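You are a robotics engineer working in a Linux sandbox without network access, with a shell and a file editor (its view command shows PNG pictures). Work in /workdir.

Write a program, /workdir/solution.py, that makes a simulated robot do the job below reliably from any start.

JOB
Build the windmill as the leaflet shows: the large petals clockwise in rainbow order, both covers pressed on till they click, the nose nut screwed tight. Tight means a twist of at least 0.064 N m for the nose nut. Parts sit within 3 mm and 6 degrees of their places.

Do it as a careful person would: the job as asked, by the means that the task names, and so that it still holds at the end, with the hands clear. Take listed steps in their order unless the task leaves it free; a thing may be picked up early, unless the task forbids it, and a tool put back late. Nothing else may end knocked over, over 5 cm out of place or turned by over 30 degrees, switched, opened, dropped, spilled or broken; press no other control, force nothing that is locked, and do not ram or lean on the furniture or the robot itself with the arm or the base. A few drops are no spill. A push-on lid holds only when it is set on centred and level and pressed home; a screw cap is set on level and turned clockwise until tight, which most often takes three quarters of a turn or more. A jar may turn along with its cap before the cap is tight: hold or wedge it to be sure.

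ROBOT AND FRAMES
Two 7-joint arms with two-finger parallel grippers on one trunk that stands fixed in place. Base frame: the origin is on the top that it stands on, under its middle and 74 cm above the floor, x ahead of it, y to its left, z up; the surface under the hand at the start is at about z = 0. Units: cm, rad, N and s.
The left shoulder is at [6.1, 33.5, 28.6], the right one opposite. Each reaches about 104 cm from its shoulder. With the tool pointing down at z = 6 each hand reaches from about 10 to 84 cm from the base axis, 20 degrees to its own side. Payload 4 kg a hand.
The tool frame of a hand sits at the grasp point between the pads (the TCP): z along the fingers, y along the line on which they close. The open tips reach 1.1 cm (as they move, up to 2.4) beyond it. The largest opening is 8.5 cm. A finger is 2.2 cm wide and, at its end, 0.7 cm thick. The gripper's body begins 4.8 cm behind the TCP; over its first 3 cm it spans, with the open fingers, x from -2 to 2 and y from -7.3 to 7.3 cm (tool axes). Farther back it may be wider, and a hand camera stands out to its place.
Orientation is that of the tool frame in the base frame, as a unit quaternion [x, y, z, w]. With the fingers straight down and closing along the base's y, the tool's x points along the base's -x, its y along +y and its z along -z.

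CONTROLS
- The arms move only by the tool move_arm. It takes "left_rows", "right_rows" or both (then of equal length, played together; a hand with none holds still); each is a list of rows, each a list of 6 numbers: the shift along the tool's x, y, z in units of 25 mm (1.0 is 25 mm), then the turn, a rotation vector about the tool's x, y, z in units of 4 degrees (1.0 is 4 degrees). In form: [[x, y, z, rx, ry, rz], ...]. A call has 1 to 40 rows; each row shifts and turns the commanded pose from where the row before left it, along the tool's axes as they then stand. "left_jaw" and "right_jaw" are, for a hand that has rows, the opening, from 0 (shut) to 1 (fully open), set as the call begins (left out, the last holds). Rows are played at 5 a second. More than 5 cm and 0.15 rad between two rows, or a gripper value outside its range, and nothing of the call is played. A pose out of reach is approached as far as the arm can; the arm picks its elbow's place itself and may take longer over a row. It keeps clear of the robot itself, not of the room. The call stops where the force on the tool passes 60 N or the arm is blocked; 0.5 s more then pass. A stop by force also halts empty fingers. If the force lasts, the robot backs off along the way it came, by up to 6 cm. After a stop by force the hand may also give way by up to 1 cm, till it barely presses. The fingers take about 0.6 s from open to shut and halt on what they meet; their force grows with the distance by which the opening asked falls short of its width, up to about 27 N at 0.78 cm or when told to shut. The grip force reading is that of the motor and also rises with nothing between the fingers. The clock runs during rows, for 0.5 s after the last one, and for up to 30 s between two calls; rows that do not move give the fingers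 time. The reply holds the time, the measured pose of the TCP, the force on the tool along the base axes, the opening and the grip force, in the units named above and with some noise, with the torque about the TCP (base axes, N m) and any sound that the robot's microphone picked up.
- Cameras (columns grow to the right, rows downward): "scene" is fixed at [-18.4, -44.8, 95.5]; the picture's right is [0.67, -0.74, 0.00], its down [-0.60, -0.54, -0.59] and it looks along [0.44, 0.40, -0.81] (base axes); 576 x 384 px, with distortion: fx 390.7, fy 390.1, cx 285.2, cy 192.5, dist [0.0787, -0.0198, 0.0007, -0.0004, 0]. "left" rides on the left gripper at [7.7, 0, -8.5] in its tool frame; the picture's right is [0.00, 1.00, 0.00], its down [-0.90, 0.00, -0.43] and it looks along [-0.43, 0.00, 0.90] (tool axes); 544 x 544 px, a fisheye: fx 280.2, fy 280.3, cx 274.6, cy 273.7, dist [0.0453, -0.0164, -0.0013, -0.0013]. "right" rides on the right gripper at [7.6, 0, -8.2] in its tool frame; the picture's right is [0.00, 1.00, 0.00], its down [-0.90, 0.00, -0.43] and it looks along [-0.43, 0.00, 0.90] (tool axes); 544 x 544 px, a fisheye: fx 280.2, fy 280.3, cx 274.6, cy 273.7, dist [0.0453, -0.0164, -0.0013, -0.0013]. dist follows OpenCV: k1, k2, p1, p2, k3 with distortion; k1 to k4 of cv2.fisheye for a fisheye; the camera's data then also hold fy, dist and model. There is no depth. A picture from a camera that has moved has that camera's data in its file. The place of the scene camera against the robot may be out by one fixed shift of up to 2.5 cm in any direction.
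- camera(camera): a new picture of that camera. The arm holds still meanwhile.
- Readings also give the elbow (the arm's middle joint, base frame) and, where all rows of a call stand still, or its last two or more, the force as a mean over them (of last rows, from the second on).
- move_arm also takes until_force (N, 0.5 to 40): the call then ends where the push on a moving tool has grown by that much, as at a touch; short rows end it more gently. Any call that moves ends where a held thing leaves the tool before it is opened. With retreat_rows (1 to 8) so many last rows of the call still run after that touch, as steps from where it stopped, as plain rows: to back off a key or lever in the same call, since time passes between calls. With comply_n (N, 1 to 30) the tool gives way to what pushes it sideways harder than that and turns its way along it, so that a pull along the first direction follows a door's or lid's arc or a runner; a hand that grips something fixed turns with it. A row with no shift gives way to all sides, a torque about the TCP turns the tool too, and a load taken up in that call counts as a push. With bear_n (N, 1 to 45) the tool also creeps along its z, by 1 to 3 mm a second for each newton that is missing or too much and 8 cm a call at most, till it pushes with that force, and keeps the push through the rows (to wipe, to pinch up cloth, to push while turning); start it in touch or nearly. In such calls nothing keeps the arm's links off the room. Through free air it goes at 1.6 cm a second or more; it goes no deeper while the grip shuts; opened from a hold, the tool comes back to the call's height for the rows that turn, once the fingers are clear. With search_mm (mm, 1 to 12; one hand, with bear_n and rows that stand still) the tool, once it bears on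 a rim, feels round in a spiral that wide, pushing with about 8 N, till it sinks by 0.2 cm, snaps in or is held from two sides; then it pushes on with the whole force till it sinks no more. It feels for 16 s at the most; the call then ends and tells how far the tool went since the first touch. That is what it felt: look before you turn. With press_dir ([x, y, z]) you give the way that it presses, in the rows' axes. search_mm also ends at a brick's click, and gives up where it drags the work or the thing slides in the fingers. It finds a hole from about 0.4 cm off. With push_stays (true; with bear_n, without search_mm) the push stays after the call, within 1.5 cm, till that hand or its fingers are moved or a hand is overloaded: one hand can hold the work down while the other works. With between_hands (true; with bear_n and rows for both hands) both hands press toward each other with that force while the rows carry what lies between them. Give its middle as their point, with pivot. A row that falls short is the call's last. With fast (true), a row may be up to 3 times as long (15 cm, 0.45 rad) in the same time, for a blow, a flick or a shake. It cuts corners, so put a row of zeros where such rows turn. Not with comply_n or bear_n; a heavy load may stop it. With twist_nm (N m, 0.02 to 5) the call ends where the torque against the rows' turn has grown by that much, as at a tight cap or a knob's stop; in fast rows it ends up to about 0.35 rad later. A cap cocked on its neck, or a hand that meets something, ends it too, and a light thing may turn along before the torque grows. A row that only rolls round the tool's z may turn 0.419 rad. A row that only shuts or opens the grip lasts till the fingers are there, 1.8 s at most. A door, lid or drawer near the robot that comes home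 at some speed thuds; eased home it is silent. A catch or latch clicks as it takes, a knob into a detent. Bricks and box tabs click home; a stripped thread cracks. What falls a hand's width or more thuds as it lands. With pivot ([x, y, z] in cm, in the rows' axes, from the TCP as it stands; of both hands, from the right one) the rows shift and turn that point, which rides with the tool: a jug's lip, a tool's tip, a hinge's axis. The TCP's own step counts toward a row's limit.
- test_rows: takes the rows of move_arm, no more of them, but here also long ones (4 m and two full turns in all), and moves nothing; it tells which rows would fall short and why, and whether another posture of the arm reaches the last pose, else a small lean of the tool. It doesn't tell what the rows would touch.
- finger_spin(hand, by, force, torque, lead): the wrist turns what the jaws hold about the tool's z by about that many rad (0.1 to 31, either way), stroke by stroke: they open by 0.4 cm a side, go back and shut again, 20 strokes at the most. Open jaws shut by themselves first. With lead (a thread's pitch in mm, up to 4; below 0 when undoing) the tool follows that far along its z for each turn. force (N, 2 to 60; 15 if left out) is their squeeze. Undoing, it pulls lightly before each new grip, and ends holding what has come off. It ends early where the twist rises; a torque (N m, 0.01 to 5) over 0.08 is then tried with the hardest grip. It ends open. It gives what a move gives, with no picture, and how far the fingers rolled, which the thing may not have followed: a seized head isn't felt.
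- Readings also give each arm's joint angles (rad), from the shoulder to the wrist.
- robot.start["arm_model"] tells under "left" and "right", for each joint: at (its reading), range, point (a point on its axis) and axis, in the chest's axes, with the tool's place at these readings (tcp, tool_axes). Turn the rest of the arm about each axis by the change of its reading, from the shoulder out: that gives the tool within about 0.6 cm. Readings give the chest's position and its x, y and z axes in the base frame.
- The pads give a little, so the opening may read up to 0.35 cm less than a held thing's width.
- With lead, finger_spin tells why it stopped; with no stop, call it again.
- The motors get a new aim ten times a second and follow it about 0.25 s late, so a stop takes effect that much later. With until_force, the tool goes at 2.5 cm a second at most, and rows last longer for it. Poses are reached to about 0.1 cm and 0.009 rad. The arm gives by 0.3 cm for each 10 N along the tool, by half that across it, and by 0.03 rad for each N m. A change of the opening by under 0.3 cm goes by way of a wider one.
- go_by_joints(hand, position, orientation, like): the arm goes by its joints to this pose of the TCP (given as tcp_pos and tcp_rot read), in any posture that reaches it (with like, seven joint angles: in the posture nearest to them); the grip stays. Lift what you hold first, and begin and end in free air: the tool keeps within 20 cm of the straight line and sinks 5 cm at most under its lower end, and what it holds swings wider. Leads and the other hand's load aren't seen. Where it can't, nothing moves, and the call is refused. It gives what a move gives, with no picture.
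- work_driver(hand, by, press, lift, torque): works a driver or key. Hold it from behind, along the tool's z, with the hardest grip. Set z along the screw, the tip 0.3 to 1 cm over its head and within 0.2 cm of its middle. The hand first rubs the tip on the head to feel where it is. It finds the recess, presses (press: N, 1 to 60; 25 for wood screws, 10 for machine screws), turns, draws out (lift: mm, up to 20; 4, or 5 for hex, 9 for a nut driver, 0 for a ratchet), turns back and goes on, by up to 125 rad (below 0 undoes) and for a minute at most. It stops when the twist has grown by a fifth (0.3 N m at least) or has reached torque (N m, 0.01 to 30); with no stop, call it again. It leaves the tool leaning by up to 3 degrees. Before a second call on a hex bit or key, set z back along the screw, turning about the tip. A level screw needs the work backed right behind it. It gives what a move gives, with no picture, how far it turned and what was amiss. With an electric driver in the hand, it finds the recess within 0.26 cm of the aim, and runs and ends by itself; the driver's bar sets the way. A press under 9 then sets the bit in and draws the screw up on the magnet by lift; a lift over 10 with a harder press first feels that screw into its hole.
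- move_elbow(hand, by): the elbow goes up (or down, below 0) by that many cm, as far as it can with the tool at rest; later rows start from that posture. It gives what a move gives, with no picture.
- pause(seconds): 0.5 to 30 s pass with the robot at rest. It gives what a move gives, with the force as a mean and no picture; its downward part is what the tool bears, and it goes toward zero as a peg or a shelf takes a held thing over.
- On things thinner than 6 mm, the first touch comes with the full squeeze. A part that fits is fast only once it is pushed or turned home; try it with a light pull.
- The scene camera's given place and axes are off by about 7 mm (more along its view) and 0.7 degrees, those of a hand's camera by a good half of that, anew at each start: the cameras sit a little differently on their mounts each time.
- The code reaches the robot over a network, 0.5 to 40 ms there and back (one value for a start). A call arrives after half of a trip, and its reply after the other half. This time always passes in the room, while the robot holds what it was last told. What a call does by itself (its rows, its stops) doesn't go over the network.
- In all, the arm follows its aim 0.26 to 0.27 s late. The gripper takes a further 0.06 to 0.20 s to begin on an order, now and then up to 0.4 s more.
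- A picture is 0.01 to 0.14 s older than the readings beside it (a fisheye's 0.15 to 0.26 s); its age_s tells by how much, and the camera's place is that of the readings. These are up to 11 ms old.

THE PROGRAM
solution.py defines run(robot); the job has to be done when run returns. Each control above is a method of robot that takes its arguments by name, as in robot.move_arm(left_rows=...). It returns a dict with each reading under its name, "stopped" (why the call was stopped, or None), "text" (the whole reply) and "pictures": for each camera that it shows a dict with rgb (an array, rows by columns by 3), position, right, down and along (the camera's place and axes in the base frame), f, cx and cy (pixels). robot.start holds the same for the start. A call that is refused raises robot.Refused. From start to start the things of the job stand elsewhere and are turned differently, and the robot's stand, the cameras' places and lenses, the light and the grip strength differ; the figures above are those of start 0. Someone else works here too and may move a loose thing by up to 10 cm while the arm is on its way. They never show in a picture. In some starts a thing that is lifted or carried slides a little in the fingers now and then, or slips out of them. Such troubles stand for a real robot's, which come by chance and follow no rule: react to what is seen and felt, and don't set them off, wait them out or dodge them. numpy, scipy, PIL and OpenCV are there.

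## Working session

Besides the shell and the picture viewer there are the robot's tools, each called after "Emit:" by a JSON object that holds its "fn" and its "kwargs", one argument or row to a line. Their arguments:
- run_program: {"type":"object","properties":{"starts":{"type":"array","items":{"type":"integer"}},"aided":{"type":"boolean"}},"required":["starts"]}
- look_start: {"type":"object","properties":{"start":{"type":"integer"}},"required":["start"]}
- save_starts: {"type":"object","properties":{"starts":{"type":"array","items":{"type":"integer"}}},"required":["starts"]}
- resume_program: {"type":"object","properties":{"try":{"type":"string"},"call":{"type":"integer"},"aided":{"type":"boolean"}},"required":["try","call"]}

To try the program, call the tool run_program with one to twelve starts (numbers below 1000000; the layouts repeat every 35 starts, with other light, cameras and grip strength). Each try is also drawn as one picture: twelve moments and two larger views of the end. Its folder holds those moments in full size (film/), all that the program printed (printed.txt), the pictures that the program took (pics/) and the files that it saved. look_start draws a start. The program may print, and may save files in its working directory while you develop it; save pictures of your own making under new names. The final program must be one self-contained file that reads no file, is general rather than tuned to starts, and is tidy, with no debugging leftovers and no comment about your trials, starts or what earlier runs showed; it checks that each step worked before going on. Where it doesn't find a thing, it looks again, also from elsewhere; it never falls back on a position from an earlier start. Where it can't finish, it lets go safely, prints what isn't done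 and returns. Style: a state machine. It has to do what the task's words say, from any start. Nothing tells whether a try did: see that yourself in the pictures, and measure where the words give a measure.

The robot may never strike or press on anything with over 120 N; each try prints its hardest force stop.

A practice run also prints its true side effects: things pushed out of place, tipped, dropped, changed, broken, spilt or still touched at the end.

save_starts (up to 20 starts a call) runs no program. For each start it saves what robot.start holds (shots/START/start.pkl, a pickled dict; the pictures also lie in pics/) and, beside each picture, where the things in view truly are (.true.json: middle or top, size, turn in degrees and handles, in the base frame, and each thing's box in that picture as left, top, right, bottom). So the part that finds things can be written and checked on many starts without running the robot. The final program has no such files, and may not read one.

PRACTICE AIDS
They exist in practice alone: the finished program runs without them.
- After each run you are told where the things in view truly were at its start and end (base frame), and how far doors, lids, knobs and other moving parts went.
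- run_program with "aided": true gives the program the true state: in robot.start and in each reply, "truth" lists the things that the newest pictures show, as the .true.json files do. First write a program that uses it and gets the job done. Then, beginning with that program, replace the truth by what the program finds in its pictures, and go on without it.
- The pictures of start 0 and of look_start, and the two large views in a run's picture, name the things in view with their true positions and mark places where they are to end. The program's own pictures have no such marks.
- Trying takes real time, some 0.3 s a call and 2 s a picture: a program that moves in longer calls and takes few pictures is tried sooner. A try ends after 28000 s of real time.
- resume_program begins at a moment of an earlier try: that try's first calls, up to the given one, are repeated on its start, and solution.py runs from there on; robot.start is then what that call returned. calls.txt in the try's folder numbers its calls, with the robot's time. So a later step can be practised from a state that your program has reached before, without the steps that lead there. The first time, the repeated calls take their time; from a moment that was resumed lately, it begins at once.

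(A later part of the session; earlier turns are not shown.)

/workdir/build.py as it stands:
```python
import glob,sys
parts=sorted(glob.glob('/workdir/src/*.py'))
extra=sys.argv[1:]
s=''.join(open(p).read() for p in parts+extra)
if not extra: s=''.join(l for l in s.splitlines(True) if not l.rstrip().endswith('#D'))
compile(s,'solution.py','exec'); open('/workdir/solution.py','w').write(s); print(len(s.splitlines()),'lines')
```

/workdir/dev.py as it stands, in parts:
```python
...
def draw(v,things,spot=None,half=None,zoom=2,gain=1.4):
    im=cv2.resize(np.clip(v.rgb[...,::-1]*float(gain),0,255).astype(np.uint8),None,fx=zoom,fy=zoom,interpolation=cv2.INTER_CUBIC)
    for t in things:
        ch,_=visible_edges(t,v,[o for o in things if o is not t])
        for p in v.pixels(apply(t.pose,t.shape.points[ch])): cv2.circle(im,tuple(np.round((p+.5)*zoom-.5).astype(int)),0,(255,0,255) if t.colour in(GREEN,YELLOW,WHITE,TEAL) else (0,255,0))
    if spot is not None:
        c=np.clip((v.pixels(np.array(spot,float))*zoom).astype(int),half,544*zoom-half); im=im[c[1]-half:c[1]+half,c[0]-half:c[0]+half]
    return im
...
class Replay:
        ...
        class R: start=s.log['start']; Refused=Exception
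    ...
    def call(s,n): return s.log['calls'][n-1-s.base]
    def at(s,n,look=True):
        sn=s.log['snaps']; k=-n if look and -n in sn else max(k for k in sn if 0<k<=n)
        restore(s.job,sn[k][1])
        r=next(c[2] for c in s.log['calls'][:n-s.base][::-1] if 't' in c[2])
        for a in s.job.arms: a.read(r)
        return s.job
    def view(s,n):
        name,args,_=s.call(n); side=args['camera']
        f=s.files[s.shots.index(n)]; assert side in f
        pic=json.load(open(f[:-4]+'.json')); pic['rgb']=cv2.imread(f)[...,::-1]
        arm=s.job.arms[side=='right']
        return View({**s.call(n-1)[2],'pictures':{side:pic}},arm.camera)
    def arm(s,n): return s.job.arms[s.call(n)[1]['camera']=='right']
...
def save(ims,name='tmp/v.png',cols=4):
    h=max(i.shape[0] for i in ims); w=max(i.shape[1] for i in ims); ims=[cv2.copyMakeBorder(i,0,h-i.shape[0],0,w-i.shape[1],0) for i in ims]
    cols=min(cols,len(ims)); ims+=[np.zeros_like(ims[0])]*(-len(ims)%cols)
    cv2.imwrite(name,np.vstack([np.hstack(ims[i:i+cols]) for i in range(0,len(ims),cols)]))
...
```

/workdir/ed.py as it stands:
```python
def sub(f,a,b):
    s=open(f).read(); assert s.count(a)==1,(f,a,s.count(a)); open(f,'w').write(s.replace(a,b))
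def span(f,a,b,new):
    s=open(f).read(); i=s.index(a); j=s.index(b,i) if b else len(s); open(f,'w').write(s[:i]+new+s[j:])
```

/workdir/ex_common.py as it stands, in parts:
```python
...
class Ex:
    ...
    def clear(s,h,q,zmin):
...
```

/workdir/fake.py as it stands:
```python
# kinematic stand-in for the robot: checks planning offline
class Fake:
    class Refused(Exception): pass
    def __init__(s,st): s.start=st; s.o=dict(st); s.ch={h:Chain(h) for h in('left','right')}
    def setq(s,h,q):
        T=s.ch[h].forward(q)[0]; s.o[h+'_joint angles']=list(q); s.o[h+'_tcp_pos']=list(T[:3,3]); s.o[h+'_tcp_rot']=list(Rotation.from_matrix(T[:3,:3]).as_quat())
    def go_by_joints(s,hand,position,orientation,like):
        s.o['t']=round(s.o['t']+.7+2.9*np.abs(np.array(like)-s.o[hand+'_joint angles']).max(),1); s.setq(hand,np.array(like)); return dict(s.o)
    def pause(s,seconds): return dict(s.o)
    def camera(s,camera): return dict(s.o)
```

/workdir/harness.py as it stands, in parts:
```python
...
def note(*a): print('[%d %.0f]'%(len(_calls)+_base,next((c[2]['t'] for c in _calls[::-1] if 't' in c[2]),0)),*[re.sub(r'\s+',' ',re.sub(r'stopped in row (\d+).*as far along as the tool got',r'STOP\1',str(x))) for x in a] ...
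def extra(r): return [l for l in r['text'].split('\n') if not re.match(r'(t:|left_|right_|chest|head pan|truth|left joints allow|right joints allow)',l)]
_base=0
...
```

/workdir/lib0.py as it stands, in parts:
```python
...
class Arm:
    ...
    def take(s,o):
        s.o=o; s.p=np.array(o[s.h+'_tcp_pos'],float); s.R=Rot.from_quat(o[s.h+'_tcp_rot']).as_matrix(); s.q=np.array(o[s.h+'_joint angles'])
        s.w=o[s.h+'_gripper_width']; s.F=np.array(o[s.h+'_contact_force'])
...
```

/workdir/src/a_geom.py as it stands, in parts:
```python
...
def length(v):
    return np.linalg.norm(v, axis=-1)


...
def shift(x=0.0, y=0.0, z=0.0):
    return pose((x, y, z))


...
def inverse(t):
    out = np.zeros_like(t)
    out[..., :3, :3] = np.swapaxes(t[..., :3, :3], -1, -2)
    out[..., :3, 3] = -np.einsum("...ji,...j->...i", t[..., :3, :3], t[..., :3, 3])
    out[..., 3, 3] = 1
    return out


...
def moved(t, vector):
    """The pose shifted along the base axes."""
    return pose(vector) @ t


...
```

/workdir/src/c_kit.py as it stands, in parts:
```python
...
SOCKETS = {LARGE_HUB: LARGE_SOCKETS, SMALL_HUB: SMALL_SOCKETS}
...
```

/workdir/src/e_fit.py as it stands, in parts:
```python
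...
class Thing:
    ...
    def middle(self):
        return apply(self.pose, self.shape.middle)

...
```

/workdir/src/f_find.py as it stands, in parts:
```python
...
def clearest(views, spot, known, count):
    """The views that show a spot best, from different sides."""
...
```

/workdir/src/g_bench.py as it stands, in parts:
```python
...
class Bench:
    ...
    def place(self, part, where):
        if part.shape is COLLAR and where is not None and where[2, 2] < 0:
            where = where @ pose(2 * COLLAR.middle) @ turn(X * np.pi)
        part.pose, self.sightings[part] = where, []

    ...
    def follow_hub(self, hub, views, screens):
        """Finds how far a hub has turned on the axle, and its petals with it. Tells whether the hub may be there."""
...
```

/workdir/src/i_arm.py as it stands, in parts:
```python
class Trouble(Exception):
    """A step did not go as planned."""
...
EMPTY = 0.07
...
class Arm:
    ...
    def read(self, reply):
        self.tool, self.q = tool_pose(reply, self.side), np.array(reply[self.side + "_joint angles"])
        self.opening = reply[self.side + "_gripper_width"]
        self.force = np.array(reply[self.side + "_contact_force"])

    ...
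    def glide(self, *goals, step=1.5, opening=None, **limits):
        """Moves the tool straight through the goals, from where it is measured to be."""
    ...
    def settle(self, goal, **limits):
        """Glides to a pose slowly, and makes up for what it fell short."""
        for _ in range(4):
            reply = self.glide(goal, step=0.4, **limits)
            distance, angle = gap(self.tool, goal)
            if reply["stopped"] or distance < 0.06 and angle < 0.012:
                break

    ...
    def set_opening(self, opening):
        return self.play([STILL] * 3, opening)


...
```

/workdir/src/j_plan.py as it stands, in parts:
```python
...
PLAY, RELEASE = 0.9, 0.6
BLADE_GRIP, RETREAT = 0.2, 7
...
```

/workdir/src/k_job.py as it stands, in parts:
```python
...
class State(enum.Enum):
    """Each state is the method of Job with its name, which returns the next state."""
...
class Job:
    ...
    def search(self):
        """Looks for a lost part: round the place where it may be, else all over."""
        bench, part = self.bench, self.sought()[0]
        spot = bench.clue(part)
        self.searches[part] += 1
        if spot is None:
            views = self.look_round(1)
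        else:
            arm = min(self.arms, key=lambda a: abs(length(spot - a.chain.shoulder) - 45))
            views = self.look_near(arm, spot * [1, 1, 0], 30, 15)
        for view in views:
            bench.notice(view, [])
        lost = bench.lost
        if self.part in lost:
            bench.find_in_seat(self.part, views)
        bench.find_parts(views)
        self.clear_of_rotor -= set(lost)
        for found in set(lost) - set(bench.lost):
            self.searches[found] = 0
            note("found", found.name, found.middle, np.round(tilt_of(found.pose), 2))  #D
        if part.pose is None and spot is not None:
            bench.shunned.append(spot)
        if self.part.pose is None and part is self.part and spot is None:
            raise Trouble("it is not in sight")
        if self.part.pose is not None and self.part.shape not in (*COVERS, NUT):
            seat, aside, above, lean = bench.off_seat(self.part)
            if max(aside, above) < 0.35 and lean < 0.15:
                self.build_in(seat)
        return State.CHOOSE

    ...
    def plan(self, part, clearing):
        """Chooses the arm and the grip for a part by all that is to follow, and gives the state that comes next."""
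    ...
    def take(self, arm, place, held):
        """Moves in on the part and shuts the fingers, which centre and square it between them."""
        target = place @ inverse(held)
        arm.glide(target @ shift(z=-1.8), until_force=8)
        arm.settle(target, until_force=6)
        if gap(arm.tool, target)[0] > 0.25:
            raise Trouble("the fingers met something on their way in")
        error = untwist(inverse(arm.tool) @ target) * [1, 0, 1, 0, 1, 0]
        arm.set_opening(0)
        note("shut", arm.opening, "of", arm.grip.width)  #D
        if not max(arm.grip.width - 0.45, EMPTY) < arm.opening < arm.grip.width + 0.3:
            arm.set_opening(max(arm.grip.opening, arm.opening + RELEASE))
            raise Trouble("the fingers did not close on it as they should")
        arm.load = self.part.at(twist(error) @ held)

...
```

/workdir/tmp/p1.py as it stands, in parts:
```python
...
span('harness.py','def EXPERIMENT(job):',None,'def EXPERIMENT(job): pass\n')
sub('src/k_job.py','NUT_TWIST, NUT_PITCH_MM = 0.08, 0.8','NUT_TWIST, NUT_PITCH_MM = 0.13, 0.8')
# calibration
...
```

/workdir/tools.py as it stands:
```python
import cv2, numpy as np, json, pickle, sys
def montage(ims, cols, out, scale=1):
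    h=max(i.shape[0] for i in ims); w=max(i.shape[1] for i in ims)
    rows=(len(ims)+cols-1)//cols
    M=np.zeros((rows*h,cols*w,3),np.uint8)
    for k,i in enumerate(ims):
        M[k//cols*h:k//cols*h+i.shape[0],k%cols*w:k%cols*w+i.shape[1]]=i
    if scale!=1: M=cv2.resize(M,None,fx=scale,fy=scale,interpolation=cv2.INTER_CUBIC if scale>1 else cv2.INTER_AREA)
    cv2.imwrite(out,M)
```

```bash
cd /workdir && cat > tmp/e1.py <<'E'
from ed import *
f='src/k_job.py'
sub(f,'''            arm.set_opening(max(arm.grip.opening, arm.opening + RELEASE))
            raise''','''            self.slipped = self.part.at(held) if arm.grip.width == BLADE_GRIP else None
            arm.set_opening(max(arm.grip.opening, arm.opening + RELEASE))
            raise''')
sub(f,'''        lost = bench.lost
        if self.part in lost:
''','''        lost = bench.lost
        for hub in [p for p in bench.built if p.shape in SOCKETS][-1:]:
            bench.follow_hub(hub, [v for v in views if length(v.eye - hub.middle) < 35], [])
        if self.part in lost:
''')
E
PYTHONPATH=. python3 tmp/e1.py; cat > tmp/t46.py <<'E'
exec(open('dev.py').read())
rp=Replay('032_start43')
job=rp.at(701,False); b=job.bench
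t=time.time(); print(b.follow_hub(b.parts[9],[],[]),time.time()-t)
rp=Replay('032_start35'); print(sorted(k for k in rp.log['snaps'] if k>0)[:3])
job=rp.at(min(k for k in rp.log['snaps'] if k>0),False); print([(p.name,p.middle.round()) for p in job.bench.parts[10:13]])
E
python3 tmp/t46.py; cat src/e_fit.py | head -120
```

```text
# ----------------------------------------------------------------------------------------------
# Fitting shapes to pictures
# ----------------------------------------------------------------------------------------------

@dataclass(eq=False)
class Thing:
    name: str
    shape: Shape
    colour: int | None
    pose: np.ndarray | None = None

    @property
    def middle(self):
        return apply(self.pose, self.shape.middle)

    @property
    def cloud(self):
        return apply(self.pose, self.shape.cloud)

    def at(self, place):
        return Thing(self.name, self.shape, self.colour, place)

    def distances(self, points):
        return self.shape.distances(apply(inverse(self.pose), points))


# How far a fit may stray from its first guess: three shifts and three turns.
FREE = np.array([1, 1, 1, 0.3, 0.3, 0.3])
STANDING = np.array([1, 1, 1e-4, 1e-5, 1e-5, 0.3])
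SPINNING = np.array([0.02, 0.02, 0.03, 0.002, 0.002, 0.3])
HELD = np.array([0.2, 0.03, 0.008, 0.01, 0.1, 0.01])
SLIPPED = np.array([0.6, 0.06, 0.6, 0.05, 0.3, 0.05])


def visible_edges(thing, view, others):
    """Which edge points of a thing the view shows, and which of those lie on an outline."""
    shape, eye = thing.shape, apply(inverse(thing.pose), view.eye)
    facing = [(unit(eye - shape.points) * n).sum(1) for n in shape.normals]
    outline = facing[0] * facing[1] < 0
    edge_on = shape.sharp & (np.abs(facing).sum(0) < 0.2)
    chosen = np.flatnonzero(outline & ~edge_on | shape.sharp & (np.minimum(*facing) > 0.2))
    points = apply(thing.pose, shape.points[chosen])
    shown = ~lookup(view.blind, view.pixels(points))
    for other in [thing, *others]:
        back = inverse(other.pose)
        shown[shown] = ~other.shape.hits(apply(back, view.eye), apply(back, points[shown]), 0.1)
    return chosen[shown], outline[chosen[shown]]


def find_edges(thing, view, others, reach):
    """Searches across each visible edge. Gives the points, their image normals, offsets and weights."""
    chosen, outline = visible_edges(thing, view, others)
    points = apply(thing.pose, thing.shape.points[chosen])
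    if not len(points):
        return points, np.zeros((0, 2)), np.zeros(0), np.zeros(0)
    axes, pixels = thing.pose[:3, :3].T, view.pixels(points)
    along = unit(view.pixels(points + 0.01 * thing.shape.tangents[chosen] @ axes) - pixels)
    across = along[:, ::-1] * [-1, 1]
    outward = view.pixels(points + 0.01 * thing.shape.outward[chosen] @ axes) - pixels
    across *= np.where((across * outward).sum(1) < 0, -1, 1)[:, None]
    steps = np.arange(-reach - 1, reach + 1.01, 0.5)
    line = pixels[:, None] + across[:, None] * steps[:, None]
    profile = sum(sample(view.smooth, line + k * along[:, None]) for k in (-1, 0, 1)) / 3
    change, steps = profile[:, 2:] - profile[:, :-2], steps[1:-1]
    if thing.colour not in (None, BLACK, BROWN):
        shade = unit(profile[:, 1:-1])
        shadow = shade * (change * shade).sum(-1, keepdims=True)
        change = np.where(outline[:, None, None], 2 * change - 1.3 * shadow, change)
    strength = length(change)
    peaks = (strength[:, 1:-1] >= strength[:, 2:]) & (strength[:, 1:-1] > strength[:, :-2])
    merit = peaks * strength[:, 1:-1] * np.exp(-0.5 * (steps[1:-1] / (0.7 * reach)) ** 2)
    if thing.colour is not None:
        own = view.showing(thing.colour)
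        merit *= lookup(own, line[:, 2:-2] - 1.5 * across[:, None]) | lookup(own, line[:, 2:-2] - 3 * across[:, None])
    rows, best = np.arange(len(points)), merit.argmax(1) + 1
    before, top, after = (strength[rows, best + k] for k in (-1, 0, 1))
    offsets = steps[best] + np.clip(0.25 * (before - after) / np.minimum(before - 2 * top + after, -1e-6), -0.5, 0.5)
    return points, across, offsets, np.clip((top - 2) / 10, 0, 1) * (merit.max(1) > 0)


def edge_equations(thing, view, others, reach, axes):
    """Rows that tie small moves of the thing along some axes, and of the camera's mount, to the offsets seen."""
    points, across, offsets, weights = find_edges(thing, view, others, reach)
    pixels = view.pixels(points)
    slopes = np.stack([((view.pixels(points + 1e-4 * e) - pixels) * across).sum(1) / 1e-4 for e in np.eye(3)], 1)
    rows = []
    for frame, sign in ((axes, 1), (view.pose, -1)):
        local = slopes @ frame[:3, :3] * sign
        rows += [local, np.cross(apply(inverse(frame), points), local)]
    spacing = min(1.0, 20 / length(view.eye - thing.middle))
    return np.concatenate(rows, 1), offsets, weights * spacing / (1 + (offsets / (reach / 4)) ** 2)


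def refine(thing, views, others=(), slack=FREE, axes=None, reaches=(5, 4, 3, 2, 2, 1.6)):
    """The thing, moved so that its edges lie on those in the views. The slack is along its own axes or the given."""
    axes = thing.pose if axes is None else axes
    held, change = inverse(axes) @ thing.pose, np.eye(4)
    for reach in reaches:
        normal = np.diag(1 / slack ** 2)
        wanted = -normal @ untwist(change)
        for view in views:
            rows, offsets, weights = edge_equations(thing, view, others, reach, axes @ change)
            normal = normal + rows[:, :6].T @ (rows[:, :6] * weights[:, None])
            wanted = wanted + rows[:, :6].T @ (offsets * weights)
        change = change @ twist(np.linalg.solve(normal, wanted))
        thing = thing.at(axes @ change @ held)
    return thing


def slide(thing, views, others=()):
    """The same for a thing that rests on the table."""
    return refine(thing, views, others, STANDING, pose(thing.middle))


def support(thing, views, others=()):
    """The share of the thing's visible edges that the views bear out, and how many were looked at."""
    found = [find_edges(thing, view, others, 2.0)[2:] for view in views]
    offsets, weights = (np.concatenate(column) for column in zip(*found))Traceback (most recent call last):
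  File "/workdir/tmp/t46.py", line 4, in <module>
    t=time.time(); print(b.follow_hub(b.parts[9],[],[]),time.time()-t)
                         ~~~~~~~~~~~~^^^^^^^^^^^^^^^^^^
  File "/workdir/src/g_bench.py", line 188, in follow_hub
    found = sorted((likeness(fit, views, others), yaw_of(inverse(hub.pose) @ fit.pose)) for fit in fits)
  File "/workdir/src/g_bench.py", line 188, in <genexpr>
    found = sorted((likeness(fit, views, others), yaw_of(inverse(hub.pose) @ fit.pose)) for fit in fits)
                    ~~~~~~~~^^^^^^^^^^^^^^^^^^^^
  File "/workdir/src/f_find.py", line 149, in likeness
    edges, count = support(thing, views, others)
                   ~~~~~~~^^^^^^^^^^^^^^^^^^^^^^
  File "/workdir/src/e_fit.py", line 120, in support
    offsets, weights = (np.concatenate(column) for column in zip(*found))
    ^^^^^^^^^^^^^^^^
ValueError: not enough values to unpack (expected 2, got 0)
```

```bash
cd /workdir && sed -n 117,125p src/e_fit.py; cat > tmp/e1.py <<'E'
from ed import *
f='src/k_job.py'
sub(f,"[v for v in views if length(v.eye - hub.middle) < 35]","clearest(views, hub.middle, [], 3)")
f='src/e_fit.py'
sub(f,'''    offsets, weights = (np.concatenate(column) for column in zip(*found))
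''','''    offsets, weights = np.hstack([np.zeros((2, 0)), *found])
''')
E
PYTHONPATH=. python3 tmp/e1.py; python3 tmp/t46.py
```

```text
def support(thing, views, others=()):
    """The share of the thing's visible edges that the views bear out, and how many were looked at."""
    found = [find_edges(thing, view, others, 2.0)[2:] for view in views]
    offsets, weights = (np.concatenate(column) for column in zip(*found))
    return (np.minimum(2 * weights, 1) * np.exp(-(offsets / 1.1) ** 2)).sum() / max(len(offsets), 1), len(offsets)


def adjust_mounts(things, slacks, views, reach):
    """One step that moves the things and the cameras' mounts together onto the edges in all views."""
    hub 0.0 0.0 0.55 0.55
True 0.011752128601074219
[35, 53, 76]
[('small petal 1', array([ 42., -14.,   1.])), ('small petal 2', array([ 54., -16.,   1.])), ('small petal 3', array([ 59., -31.,   1.]))]
```

```bash
cd /workdir && cp tmp/harness_base.py harness.py && cat >> harness.py <<'E'
RESUMES=[('032_start35',35)]
def STOP(job,name): return len(_calls)>700 or job.tunnels>=3 and name=='CHOOSE'
def EXPERIMENT(job):
    rnd=np.random.default_rng(1); job.tunnels=0; turn_=[0]; take=job.take
    def choose():
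        note('CHOOSE')
        if STOP(job,'CHOOSE'): return None
        job.part=job.bench.parts[11+turn_[0]%2]
        job.attempts.clear()
        if job.part.pose is None: return State.SEARCH
        turn_[0]+=1
        return job.plan(job.part,True)
    job.choose=choose
    def take2(arm,place,held):
        if arm.grip.width!=BLADE_GRIP: return take(arm,place,held)
        target=place@inverse(held); up=target[:3,1]*np.sign(target[2,1])
        arm.glide(target@shift(z=-1.8),until_force=8); arm.settle(target,until_force=6)
        out=[]
        for bias in (.12,0,-.1,-.2,-.3,-.3,-.4,-.4,-.5,-.5):
            arm.glide(moved(target,bias*up))
            arm.set_opening(0); out.append((bias,arm.opening,round(float(arm.force@up),1)))
            if arm.opening<EMPTY: break
            arm.set_opening(arm.grip.opening)
        note('tries',out)
        if arm.opening<EMPTY:
            job.tunnels+=1
            job.slipped=job.part.at(held); arm.set_opening(arm.grip.opening)
            raise Trouble('tunnel')
        return take(arm,place,held)
    job.take=take2
E
python3 build.py harness.py
```

```text
2782 lines
```

Emit:
{"fn": "resume_program", "kwargs": {
  "try": "032_start35",
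  "call": 35
}}

```text
start 35: the program ran to its end; ended at 1057 s after 709 calls; force stops 1, the hardest at 61 N; side effects: none; picture: runs/033_start35/film.png
truly, at the start (base frame, cm): axle collar middle [25.2, 1.9, 0.7], turned 125.0 degrees; large hub middle [19.7, 33.6, 2.0], turned 82.0 degrees; large petal middle [41.2, 7.5, 1.2], turned -169.0 degrees; large petal middle [8.4, -14.9, 1.2], turned 14.0 degrees; large petal middle [41.9, -26.6, 2.9], turned -90.0 degrees; large petal middle [36.2, 29.1, 1.2], turned -125.0 degrees; large petal middle [30.4, -18.0, 2.3], turned -74.0 degrees; large petal middle [17.4, 5.1, 1.2], turned 80.0 degrees; small hub middle [16.1, -41.2, 2.0], turned -1.0 degrees; small petal middle [41.6, -13.5, 1.4], turned 106.0 degrees; small petal middle [59.1, -31.5, 1.4], turned 138.0 degrees; small petal middle [53.9, -16.2, 1.4], turned -124.0 degrees; large hub cover middle [32.6, 48.1, 0.8], turned 79.0 degrees; small hub cover middle [29.9, -36.7, 0.8], turned -118.0 degrees; nose nut middle [14.3, 20.1, 0.9], turned 147.0 degrees; leaflet middle [63.5, 28.2, 13.3], turned -94.0 degrees
truly, at the end (base frame, cm): axle collar middle [25.2, 1.9, 0.7], turned 125.0 degrees; large hub middle [19.7, 33.6, 2.0], turned 82.0 degrees; large petal middle [41.2, 7.5, 1.2], turned -169.0 degrees; large petal middle [8.4, -14.9, 1.2], turned 14.0 degrees; large petal middle [41.9, -26.6, 2.9], turned -90.0 degrees; large petal middle [36.2, 29.1, 1.2], turned -125.0 degrees; large petal middle [30.4, -18.0, 2.3], turned -74.0 degrees; large petal middle [17.4, 5.1, 1.2], turned 80.0 degrees; small hub middle [16.1, -41.2, 2.0], turned -1.0 degrees; small petal middle [41.6, -13.5, 1.4], turned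 106.0 degrees; small petal middle [59.0, -30.3, 1.4], turned 152.0 degrees; small petal middle [59.1, -12.0, 1.4], turned -119.0 degrees; large hub cover middle [32.6, 48.1, 0.8], turned 79.0 degrees; small hub cover middle [29.9, -36.7, 0.8], turned -118.0 degrees; nose nut middle [14.3, 20.1, 0.9], turned 147.0 degrees; windmill stick middle [47.1, -3.0, 8.0], turned -90.0 degrees
small petal 2: tunnel
small petal 2: it has slipped out of the fingers
small petal 3: tunnel
```

```bash
cd /workdir; grep -v "rest\|CHOOSE\|confirm\|LAY_DOWN" runs/033_start35/notes.txt | cut -c1-260; ls runs/033_start35
```

```text
[35 0] PLAN small petal 2 clearing right cost 1.5 w 0.2 dir [ 0.52 0.75 -0.41] [ 54. -16. 1.]
[78 133] tries [(0.12, 0.14, 0.6), (0, 0.16, 1.2), (-0.1, 0.17, 2.4), (-0.2, 0.14, 1.4), (-0.3, 0.17, 1.9), (-0.3, 0.15, -0.4), (-0.4, 0.14, 1.0), (-0.4, 0.17, -0.1), (-0.5, 0.16, 1.0), (-0.5, 0.18, -0.7)]
[84 140] shut 0.16 of 0.2
[88 143] hold [0.6 0.16 0.03] False 0.67 0.16
[95 155] PLAN small petal 3 clearing right cost 1.1 w 0.2 dir [ 0.09 0.87 -0.48] [ 59. -31. 1.]
[136 205] tries [(0.12, 0.15, -0.1), (0, 0.16, -0.2), (-0.1, 0.16, 0.5), (-0.2, 0.16, 1.2), (-0.3, 0.19, 0.8), (-0.3, 0.15, 0.1), (-0.4, 0.18, 1.6), (-0.4, 0.16, 0.1), (-0.5, 0.15, 1.2), (-0.5, 0.13, 0.7)]
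[140 210] shut 0.16 of 0.2
[144 214] hold [0.54 0.14 0.08] False 0.59 0.16
[151 225] PLAN small petal 2 clearing right cost 1.0 w 0.2 dir [ 0.52 0.75 -0.41] [ 59. -15. 1.]
[194 279] tries [(0.12, 0.17, 0.0), (0, 0.16, -0.3), (-0.1, 0.18, 2.4), (-0.2, 0.17, 0.3), (-0.3, 0.18, 2.5), (-0.3, 0.17, 0.4), (-0.4, 0.14, 1.1), (-0.4, 0.15, -0.9), (-0.5, 0.14, 2.1), (-0.5, 0.16, 0.8)]
[197 283] shut 0.15 of 0.2
[201 287] hold [0.34 0.06 0.1 ] True 0.52 0.15
[207 300] find_hold 2 0.62 [ 0.36 -0.01 -0.06 0.02 -0.02 0.02]
[214 312] PLAN small petal 3 clearing right cost 0.9 w 0.2 dir [ 0.09 0.87 -0.48] [ 59. -33. 1.]
[257 364] tries [(0.12, 0.16, 1.5), (0, 0.16, 2.2), (-0.1, 0.17, -0.1), (-0.2, 0.18, 0.2), (-0.3, 0.14, 1.2), (-0.3, 0.16, -0.1), (-0.4, 0.15, 0.7), (-0.4, 0.15, 1.3), (-0.5, 0.16, 2.2), (-0.5, 0.18, 0.3)]
[260 368] shut 0.16 of 0.2
[264 372] hold [0.31 0.03 0.08] False 0.37 0.16
[270 390] find_hold 2 0.60 [ 0.31 -0.02 -0.22 0.01 0.05 0. ]
[278 403] PLAN small petal 2 clearing right cost 1.0 w 0.2 dir [ 0.52 0.75 -0.41] [ 59. -15. 1.]
[320 454] tries [(0.12, 0.16, 0.0), (0, 0.17, 0.4), (-0.1, 0.16, 0.7), (-0.2, 0.13, 1.4), (-0.3, 0.15, 0.9), (-0.3, 0.14, 1.5), (-0.4, 0.15, 1.0), (-0.4, 0.16, 0.4), (-0.5, 0.13, -0.3), (-0.5, 0.15, -0.4)]
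[324 459] shut 0.15 of 0.2
[328 462] hold [0.65 0.02 0.02] False 0.66 0.15
[335 474] PLAN small petal 3 clearing right cost 0.9 w 0.2 dir [ 0.09 0.87 -0.48] [ 59. -33. 1.]
[376 522] tries [(0.12, 0.15, -0.3), (0, 0.17, 0.8), (-0.1, 0.16, -0.2), (-0.2, 0.18, 0.5), (-0.3, 0.17, 1.6), (-0.3, 0.18, 0.3), (-0.4, 0.15, 0.5), (-0.4, 0.16, 1.0), (-0.5, 0.17, 1.5), (-0.5, 0.17, 0.4)]
[382 529] shut 0.17 of 0.2
[386 532] hold [0.26 0.07 0.04] True 0.59 0.17
[392 544] find_hold 2 0.60 [ 0.48 -0.01 -0.27 0.02 0.05 0. ]
[399 556] PLAN small petal 2 clearing right cost 1.0 w 0.2 dir [ 0.52 0.75 -0.41] [ 59. -15. 1.]
[439 604] tries [(0.12, 0.16, -0.2), (0, 0.17, 0.8), (-0.1, 0.13, 1.2), (-0.2, 0.17, 1.7), (-0.3, 0.17, 1.3), (-0.3, 0.16, 1.9), (-0.4, 0.15, 1.7), (-0.4, 0.21, 0.1), (-0.5, 0.2, 0.3), (-0.5, 0.22, 0.4)]
[442 609] shut 0.2 of 0.2
[446 612] hold [0.61 0.1 0.01] False 0.69 0.2
[453 623] PLAN small petal 3 clearing right cost 0.9 w 0.2 dir [ 0.09 0.87 -0.48] [ 59. -33. 1.]
[496 675] tries [(0.12, 0.16, -1.0), (0, 0.17, 1.1), (-0.1, 0.17, 0.3), (-0.2, 0.17, 0.5), (-0.3, 0.17, 0.6), (-0.3, 0.15, 0.8), (-0.4, 0.14, 1.4), (-0.4, 0.16, -0.2), (-0.5, 0.17, 1.6), (-0.5, 0.14, 0.6)]
[499 679] shut 0.15 of 0.2
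[503 683] hold [0.56 0.15 0.09] False 0.59 0.15
[510 694] PLAN small petal 2 clearing right cost 1.0 w 0.2 dir [ 0.52 0.75 -0.41] [ 59. -15. 1.]
[525 712] tries [(0.12, 0.0, 2.3)]
[526 713] TROUBLE tunnel
[526 713] RECOVER
[530 719] CHECK_FINGERS
[539 739] find_hold 2 0.18 [ 0.11 0. -0.08 -0.01 -0.01 0.02]
[539 739] find_hold 2 0.12 [-0.03 0.01 0.03 -0.02 -0.01 -0. ]
[539 739] find_hold 2 0.58 [ 0.02 -0.12 0.16 -0. 0.02 0.02]
[539 739] HAND_OVER
[549 758] find_hold 2 0.58 [ 0.05 0.02 -0.07 0.02 -0.02 0.01]
[555 765] shut 1.27 of 1.17
[557 769] ! move_arm ['stopped in row 8 (left hand): the held thing left the tool; the commanded pose is now the measured one']
[557 769] TROUBLE it has slipped out of the fingers
[557 769] RECOVER
[557 769] PLAN small petal 3 clearing right cost 1.0 w 0.2 dir [ 0.09 0.87 -0.48] [ 59. -33. 1.]
[569 792] ! move_arm ['stops so far: 1, the hardest at 61 N', 'stopped in row 3 (right hand): the force on the tool passed its limit at 61 N (the readings are from after the stop); the commanded pose is now the measured one']
[570 793] ! move_arm ['stops so far: 1, the hardest at 61 N']
[570 793] tries [(0.12, 0.01, 0.4)]
[571 794] ! move_arm ['stops so far: 1, the hardest at 61 N']
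[571 794] TROUBLE tunnel
[571 794] RECOVER
[572 796] ! move_arm ['stops so far: 1, the hardest at 61 N']
[573 798] ! move_arm ['stops so far: 1, the hardest at 61 N']
[573 798] CHECK_FINGERS
[574 798] ! pause ['stops so far: 1, the hardest at 61 N']
[575 798] refused left [ 0.037 -0.302 0.017 1.004 0.017 1.196 1.993] [ 0.355 -0.047 -0.107 1.15 0.525 0.281 1.997]
[576 801] ! go_by_joints ['stops so far: 1, the hardest at 61 N']
[577 803] ! go_by_joints ['stops so far: 1, the hardest at 61 N']
[578 805] ! go_by_joints ['stops so far: 1, the hardest at 61 N']
[579 807] ! go_by_joints ['stops so far: 1, the hardest at 61 N']
[580 808] ! pause ['stops so far: 1, the hardest at 61 N']
[582 811] ! go_by_joints ['stops so far: 1, the hardest at 61 N']
[583 813] ! go_by_joints ['stops so far: 1, the hardest at 61 N']
[584 816] ! go_by_joints ['stops so far: 1, the hardest at 61 N']
[584 816] find_hold 2 0.22 [-1.17 -0.07 0.95 -0.01 -0.59 0.06]
[584 816] find_hold 2 0.18 [-1.21 -0.1 -1.39 -0.05 0.89 0.02]
[584 816] find_hold 2 0.55 [ 0.14 -0.07 0.49 0. -0.63 0.03]
[584 816] HAND_OVER
[585 819] ! go_by_joints ['stops so far: 1, the hardest at 61 N']
[586 822] ! go_by_joints ['stops so far: 1, the hardest at 61 N']
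[587 824] ! move_arm ['stops so far: 1, the hardest at 61 N']
[588 829] ! go_by_joints ['stops so far: 1, the hardest at 61 N']
[589 833] ! move_arm ['stops so far: 1, the hardest at 61 N']
[590 834] ! pause ['stops so far: 1, the hardest at 61 N']
[592 835] ! pause ['stops so far: 1, the hardest at 61 N']
[593 835] find_hold 2 0.60 [ 0.52 0.01 0.33 -0.01 0.04 0.01]
[594 837] ! move_arm ['stops so far: 1, the hardest at 61 N']
[595 838] ! move_arm ['stops so far: 1, the hardest at 61 N']
[596 839] ! move_arm ['stops so far: 1, the hardest at 61 N']
[597 840] ! move_arm ['stops so far: 1, the hardest at 61 N']
[598 840] ! move_arm ['stops so far: 1, the hardest at 61 N']
[599 842] ! move_arm ['stops so far: 1, the hardest at 61 N']
[599 842] shut 1.25 of 1.17
[600 843] ! move_arm ['stops so far: 1, the hardest at 61 N']
[601 845] ! move_arm ['stops so far: 1, the hardest at 61 N']
[602 848] ! go_by_joints ['stops so far: 1, the hardest at 61 N']
[603 850] ! go_by_joints ['stops so far: 1, the hardest at 61 N']
[604 851] ! pause ['stops so far: 1, the hardest at 61 N']
[605 851] hold [0.38 0.08 0.1 ] True 0.49 1.2
[606 858] ! go_by_joints ['stops so far: 1, the hardest at 61 N']
[607 860] ! pause ['stops so far: 1, the hardest at 61 N']
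[609 863] ! go_by_joints ['stops so far: 1, the hardest at 61 N']
[609 863] find_hold 2 0.64 [-0.2 -0.04 0.44 0.03 0.47 0. ]
[610 870] ! go_by_joints ['stops so far: 1, the hardest at 61 N']
[611 874] ! move_arm ['stops so far: 1, the hardest at 61 N']
[612 876] ! move_arm ['stops so far: 1, the hardest at 61 N', "STOP8"]
[613 878] ! move_arm ['stops so far: 1, the hardest at 61 N']
[614 880] ! move_arm ['stops so far: 1, the hardest at 61 N']
[615 881] ! pause ['stops so far: 1, the hardest at 61 N']
[616 881] SEARCH
[617 884] ! go_by_joints ['stops so far: 1, the hardest at 61 N']
[618 886] ! go_by_joints ['stops so far: 1, the hardest at 61 N']
[619 889] ! go_by_joints ['stops so far: 1, the hardest at 61 N']
[620 890] ! pause ['stops so far: 1, the hardest at 61 N']
[622 896] ! go_by_joints ['stops so far: 1, the hardest at 61 N']
[623 897] ! pause ['stops so far: 1, the hardest at 61 N']
[625 903] ! go_by_joints ['stops so far: 1, the hardest at 61 N']
[626 904] ! pause ['stops so far: 1, the hardest at 61 N']
[627 904] in seat? [0. 0.03 0. ]
[627 904] found small petal 2 [ 60.19 -31.36 1.471] 1.41
[627 904] found small petal 3 [ 56.973 -10.93 1.447] 1.42
[627 904] PLAN small petal 2 clearing right cost 1.5 w 0.2 dir [ 0.09 0.87 -0.48] [ 60. -31. 1.]
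[628 908] ! move_arm ['stops so far: 1, the hardest at 61 N']
[629 915] ! go_by_joints ['stops so far: 1, the hardest at 61 N']
[630 916] ! pause ['stops so far: 1, the hardest at 61 N']
[632 918] ! move_arm ['stops so far: 1, the hardest at 61 N']
[633 920] ! pause ['stops so far: 1, the hardest at 61 N']
[635 921] ! move_arm ['stops so far: 1, the hardest at 61 N']
[636 922] ! move_arm ['stops so far: 1, the hardest at 61 N']
[637 923] ! move_arm ['stops so far: 1, the hardest at 61 N']
[638 925] ! move_arm ['stops so far: 1, the hardest at 61 N']
[639 926] ! move_arm ['stops so far: 1, the hardest at 61 N']
[640 927] ! move_arm ['stops so far: 1, the hardest at 61 N']
[641 928] ! move_arm ['stops so far: 1, the hardest at 61 N']
[642 930] ! move_arm ['stops so far: 1, the hardest at 61 N']
[643 931] ! move_arm ['stops so far: 1, the hardest at 61 N']
[644 932] ! move_arm ['stops so far: 1, the hardest at 61 N']
[645 934] ! move_arm ['stops so far: 1, the hardest at 61 N']
[646 934] ! move_arm ['stops so far: 1, the hardest at 61 N']
[647 936] ! move_arm ['stops so far: 1, the hardest at 61 N']
[648 937] ! move_arm ['stops so far: 1, the hardest at 61 N']
[649 938] ! move_arm ['stops so far: 1, the hardest at 61 N']
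[650 939] ! move_arm ['stops so far: 1, the hardest at 61 N']
[651 941] ! move_arm ['stops so far: 1, the hardest at 61 N']
[652 942] ! move_arm ['stops so far: 1, the hardest at 61 N']
[653 943] ! move_arm ['stops so far: 1, the hardest at 61 N']
[654 944] ! move_arm ['stops so far: 1, the hardest at 61 N']
[655 945] ! move_arm ['stops so far: 1, the hardest at 61 N']
[656 947] ! move_arm ['stops so far: 1, the hardest at 61 N']
[657 948] ! move_arm ['stops so far: 1, the hardest at 61 N']
[658 949] ! move_arm ['stops so far: 1, the hardest at 61 N']
[659 950] ! move_arm ['stops so far: 1, the hardest at 61 N']
[660 952] ! move_arm ['stops so far: 1, the hardest at 61 N']
[661 953] ! move_arm ['stops so far: 1, the hardest at 61 N']
[662 954] ! move_arm ['stops so far: 1, the hardest at 61 N']
[663 956] ! move_arm ['stops so far: 1, the hardest at 61 N']
[664 957] ! move_arm ['stops so far: 1, the hardest at 61 N']
[665 958] ! move_arm ['stops so far: 1, the hardest at 61 N']
[666 960] ! move_arm ['stops so far: 1, the hardest at 61 N']
[666 960] tries [(0.12, 0.15, -0.2), (0, 0.19, 0.9), (-0.1, 0.16, 0.4), (-0.2, 0.17, 2.3), (-0.3, 0.17, 1.0), (-0.3, 0.17, 0.1), (-0.4, 0.18, 1.4), (-0.4, 0.16, -0.7), (-0.5, 0.16, 0.7), (-0.5, 0.13, 1.1)]
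[667 961] ! move_arm ['stops so far: 1, the hardest at 61 N']
[668 962] ! move_arm ['stops so far: 1, the hardest at 61 N']
[669 963] ! move_arm ['stops so far: 1, the hardest at 61 N']
[670 964] ! move_arm ['stops so far: 1, the hardest at 61 N']
[671 965] ! move_arm ['stops so far: 1, the hardest at 61 N']
[671 965] shut 0.15 of 0.2
[672 967] ! move_arm ['stops so far: 1, the hardest at 61 N']
[673 968] ! move_arm ['stops so far: 1, the hardest at 61 N']
[674 969] ! pause ['stops so far: 1, the hardest at 61 N']
[675 969] hold [0.51 0.17 0.06] False 0.58 0.15
[676 971] ! go_by_joints ['stops so far: 1, the hardest at 61 N']
[677 974] ! move_arm ['stops so far: 1, the hardest at 61 N']
[678 977] ! move_arm ['stops so far: 1, the hardest at 61 N']
[679 978] ! move_arm ['stops so far: 1, the hardest at 61 N']
[680 980] ! move_arm ['stops so far: 1, the hardest at 61 N']
[681 980] ! pause ['stops so far: 1, the hardest at 61 N']
[682 980] PLAN small petal 3 clearing right cost 1.3 w 0.2 dir [ 0.76 0.57 -0.31] [ 57. -11. 1.]
[683 983] ! move_arm ['stops so far: 1, the hardest at 61 N']
[684 984] ! go_by_joints ['stops so far: 1, the hardest at 61 N']
[685 987] ! go_by_joints ['stops so far: 1, the hardest at 61 N']
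[686 988] ! pause ['stops so far: 1, the hardest at 61 N']
[688 992] ! move_arm ['stops so far: 1, the hardest at 61 N']
[689 993] ! pause ['stops so far: 1, the hardest at 61 N']
[691 994] ! move_arm ['stops so far: 1, the hardest at 61 N']
[692 996] ! move_arm ['stops so far: 1, the hardest at 61 N']
[693 997] ! move_arm ['stops so far: 1, the hardest at 61 N']
[694 998] ! move_arm ['stops so far: 1, the hardest at 61 N']
[695 998] ! move_arm ['stops so far: 1, the hardest at 61 N']
[696 999] ! move_arm ['stops so far: 1, the hardest at 61 N']
[697 1000] ! move_arm ['stops so far: 1, the hardest at 61 N']
[698 1002] ! move_arm ['stops so far: 1, the hardest at 61 N']
[699 1002] ! move_arm ['stops so far: 1, the hardest at 61 N']
[700 1004] ! move_arm ['stops so far: 1, the hardest at 61 N']
[701 1005] ! move_arm ['stops so far: 1, the hardest at 61 N']
[702 1006] ! move_arm ['stops so far: 1, the hardest at 61 N']
[703 1007] ! move_arm ['stops so far: 1, the hardest at 61 N']
[704 1009] ! move_arm ['stops so far: 1, the hardest at 61 N']
[705 1010] ! move_arm ['stops so far: 1, the hardest at 61 N']
[706 1011] ! move_arm ['stops so far: 1, the hardest at 61 N']
[707 1013] ! move_arm ['stops so far: 1, the hardest at 61 N']
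[708 1013] ! move_arm ['stops so far: 1, the hardest at 61 N']
[709 1015] ! move_arm ['stops so far: 1, the hardest at 61 N']
[710 1016] ! move_arm ['stops so far: 1, the hardest at 61 N']
[711 1017] ! move_arm ['stops so far: 1, the hardest at 61 N']
[712 1018] ! move_arm ['stops so far: 1, the hardest at 61 N']
[713 1020] ! move_arm ['stops so far: 1, the hardest at 61 N']
[714 1020] ! move_arm ['stops so far: 1, the hardest at 61 N']
[715 1022] ! move_arm ['stops so far: 1, the hardest at 61 N']
[716 1023] ! move_arm ['stops so far: 1, the hardest at 61 N']
[717 1024] ! move_arm ['stops so far: 1, the hardest at 61 N']
[718 1026] ! move_arm ['stops so far: 1, the hardest at 61 N']
[719 1027] ! move_arm ['stops so far: 1, the hardest at 61 N']
[720 1028] ! move_arm ['stops so far: 1, the hardest at 61 N']
[721 1029] ! move_arm ['stops so far: 1, the hardest at 61 N']
[722 1031] ! move_arm ['stops so far: 1, the hardest at 61 N']
[723 1031] ! move_arm ['stops so far: 1, the hardest at 61 N']
[724 1033] ! move_arm ['stops so far: 1, the hardest at 61 N']
[725 1034] ! move_arm ['stops so far: 1, the hardest at 61 N']
[725 1034] tries [(0.12, 0.18, -0.3), (0, 0.17, -0.5), (-0.1, 0.17, 1.8), (-0.2, 0.18, 2.5), (-0.3, 0.16, 1.8), (-0.3, 0.14, 0.2), (-0.4, 0.17, 1.4), (-0.4, 0.16, -0.7), (-0.5, 0.2, 1.2), (-0.5, 0.19, 0.3)]
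[726 1036] ! move_arm ['stops so far: 1, the hardest at 61 N']
[727 1037] ! move_arm ['stops so far: 1, the hardest at 61 N']
[728 1038] ! move_arm ['stops so far: 1, the hardest at 61 N']
[729 1039] ! move_arm ['stops so far: 1, the hardest at 61 N']
[730 1040] ! move_arm ['stops so far: 1, the hardest at 61 N']
[731 1041] ! move_arm ['stops so far: 1, the hardest at 61 N']
[731 1041] shut 0.19 of 0.2
[732 1042] ! move_arm ['stops so far: 1, the hardest at 61 N']
[733 1044] ! move_arm ['stops so far: 1, the hardest at 61 N']
[734 1045] ! pause ['stops so far: 1, the hardest at 61 N']
[735 1045] hold [0.63 0.07 0.06] False 0.62 0.19
[736 1046] ! go_by_joints ['stops so far: 1, the hardest at 61 N']
[737 1050] ! move_arm ['stops so far: 1, the hardest at 61 N']
[738 1052] ! move_arm ['stops so far: 1, the hardest at 61 N']
[739 1053] ! move_arm ['stops so far: 1, the hardest at 61 N']
[740 1055] ! move_arm ['stops so far: 1, the hardest at 61 N']
[741 1056] ! pause ['stops so far: 1, the hardest at 61 N']
[743 1057] ! move_arm ['stops so far: 1, the hardest at 61 N']
[743 1057] real 1029 cpu 25 MB 338
calls.txt
film
film.png
log.pkl
notes.txt
pics
printed.txt
solution.py
```

```bash
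cd /workdir && sed -i "s/|head pan|truth|/|head pan|stops so far|truth|/" tmp/harness_base.py harness.py && cat > tmp/t47.py <<'E'
exec(open('dev.py').read())
rp=Replay('033_start35')
for n in list(range(522,531))+list(range(553,558))+list(range(597,602)):
    c=rp.call(n); r=c[2]
    print(n,c[0],[k+('=%.2f'%v if 'jaw' in k else '') for k,v in c[1].items()],*[(r.get(s+'_gripper_width'),r.get(s+'_grasp_force'),r.get(s+'_contact_force')) for s in('left','right')])
print([n for n in rp.shots if 528<n<556])
ims=[]
for n in [n for n in rp.shots if 528<n<556]:
    job=rp.at(n); v=rp.view(n); R=job.arms[1]
    ims.append(draw(v,[],(R.tool@shift(z=2))[:3,3],230,4,1.6))
save(ims,cols=2)
E
python3 tmp/t47.py; sed -n 525,532p runs/033_start35/calls.txt | cut -c1-100
```

```text
522 move_arm ['right_rows', 'until_force'] (8.52, 0.1, [0.4, -0.6, 1.0]) (1.07, 0.0, [0.5, 0.0, 0.3])
523 move_arm ['right_rows', 'until_force'] (8.52, 0.1, [-0.5, 0.5, -0.2]) (1.07, 0.1, [-0.9, 0.6, 0.5])
524 move_arm ['right_rows'] (8.52, 0.2, [-0.4, 0.1, 0.4]) (1.07, 0.0, [-0.4, -0.2, 0.5])
525 move_arm ['right_rows', 'right_jaw=0.00'] (8.52, 0.1, [0.8, 0.2, 0.1]) (0.0, 35.4, [-1.2, -0.9, 3.4])
526 move_arm ['right_rows', 'right_jaw=0.13'] (8.52, 0.0, [-0.3, -0.7, 0.2]) (1.13, 0.1, [1.0, -0.7, 5.0])
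527 move_arm ['right_rows'] (8.52, 0.2, [-0.2, 0.4, 0.9]) (1.13, 0.1, [0.1, 0.3, 3.5])
528 move_arm ['right_rows'] (8.52, 0.1, [0.8, 0.1, 0.0]) (1.13, 0.0, [0.4, 0.9, 2.0])
529 move_arm ['right_rows', 'right_jaw=0.24'] (8.52, 0.0, [0.4, -0.4, -0.4]) (2.05, 0.0, [0.6, -0.1, 3.2])
530 move_arm ['right_rows'] (8.52, 0.1, [0.0, -0.7, 0.1]) (1.99, 0.1, [-0.6, 0.4, 0.9])
553 move_arm ['left_rows', 'until_force'] (2.04, 0.0, [0.1, 0.1, 0.7]) (1.99, 0.0, [0.0, 0.0, 0.0])
554 move_arm ['left_rows', 'until_force'] (2.04, 0.1, [0.7, 0.7, -0.6]) (1.99, 0.0, [0.4, -0.4, -0.1])
555 move_arm ['left_rows', 'left_jaw=0.00'] (1.27, 43.9, [-0.6, 1.3, 0.1]) (1.99, 0.5, [-0.2, -1.4, 0.3])
556 move_arm ['right_rows', 'right_jaw=0.34'] (1.27, 43.9, [0.1, -1.3, 0.7]) (2.85, 0.0, [0.6, -0.1, 3.4])
557 move_arm ['right_rows'] (0.02, 34.9, [0.1, -0.7, -0.6]) (2.95, 0.1, [-0.5, -1.5, 0.6])
597 move_arm ['left_rows', 'until_force'] (2.07, 0.1, [0.5, 0.0, 0.9]) (1.99, 0.1, [0.1, 0.0, -0.2])
598 move_arm ['left_rows', 'until_force'] (2.07, 0.1, [0.9, 0.3, -0.1]) (1.99, 0.0, [0.2, -0.2, 0.1])
599 move_arm ['left_rows', 'left_jaw=0.00'] (1.25, 43.7, [0.4, 0.7, 0.6]) (1.99, 0.2, [0.0, 0.0, -0.7])
600 move_arm ['right_rows', 'right_jaw=0.34'] (1.25, 43.7, [0.1, -1.8, -0.7]) (2.88, 0.1, [0.9, 2.3, 2.5])
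601 move_arm ['right_rows'] (1.2, 44.0, [-0.7, -1.3, -0.6]) (2.88, 0.1, [0.1, -0.2, 0.4])
[532, 536, 547, 549]
525 711.9 s move_arm
526 713.2 s move_arm
527 714.4 s move_arm
528 715.5 s move_arm
529 717.1 s move_arm
530 719.4 s move_arm
531 720.4 s pause
532 720.5 s camera
```

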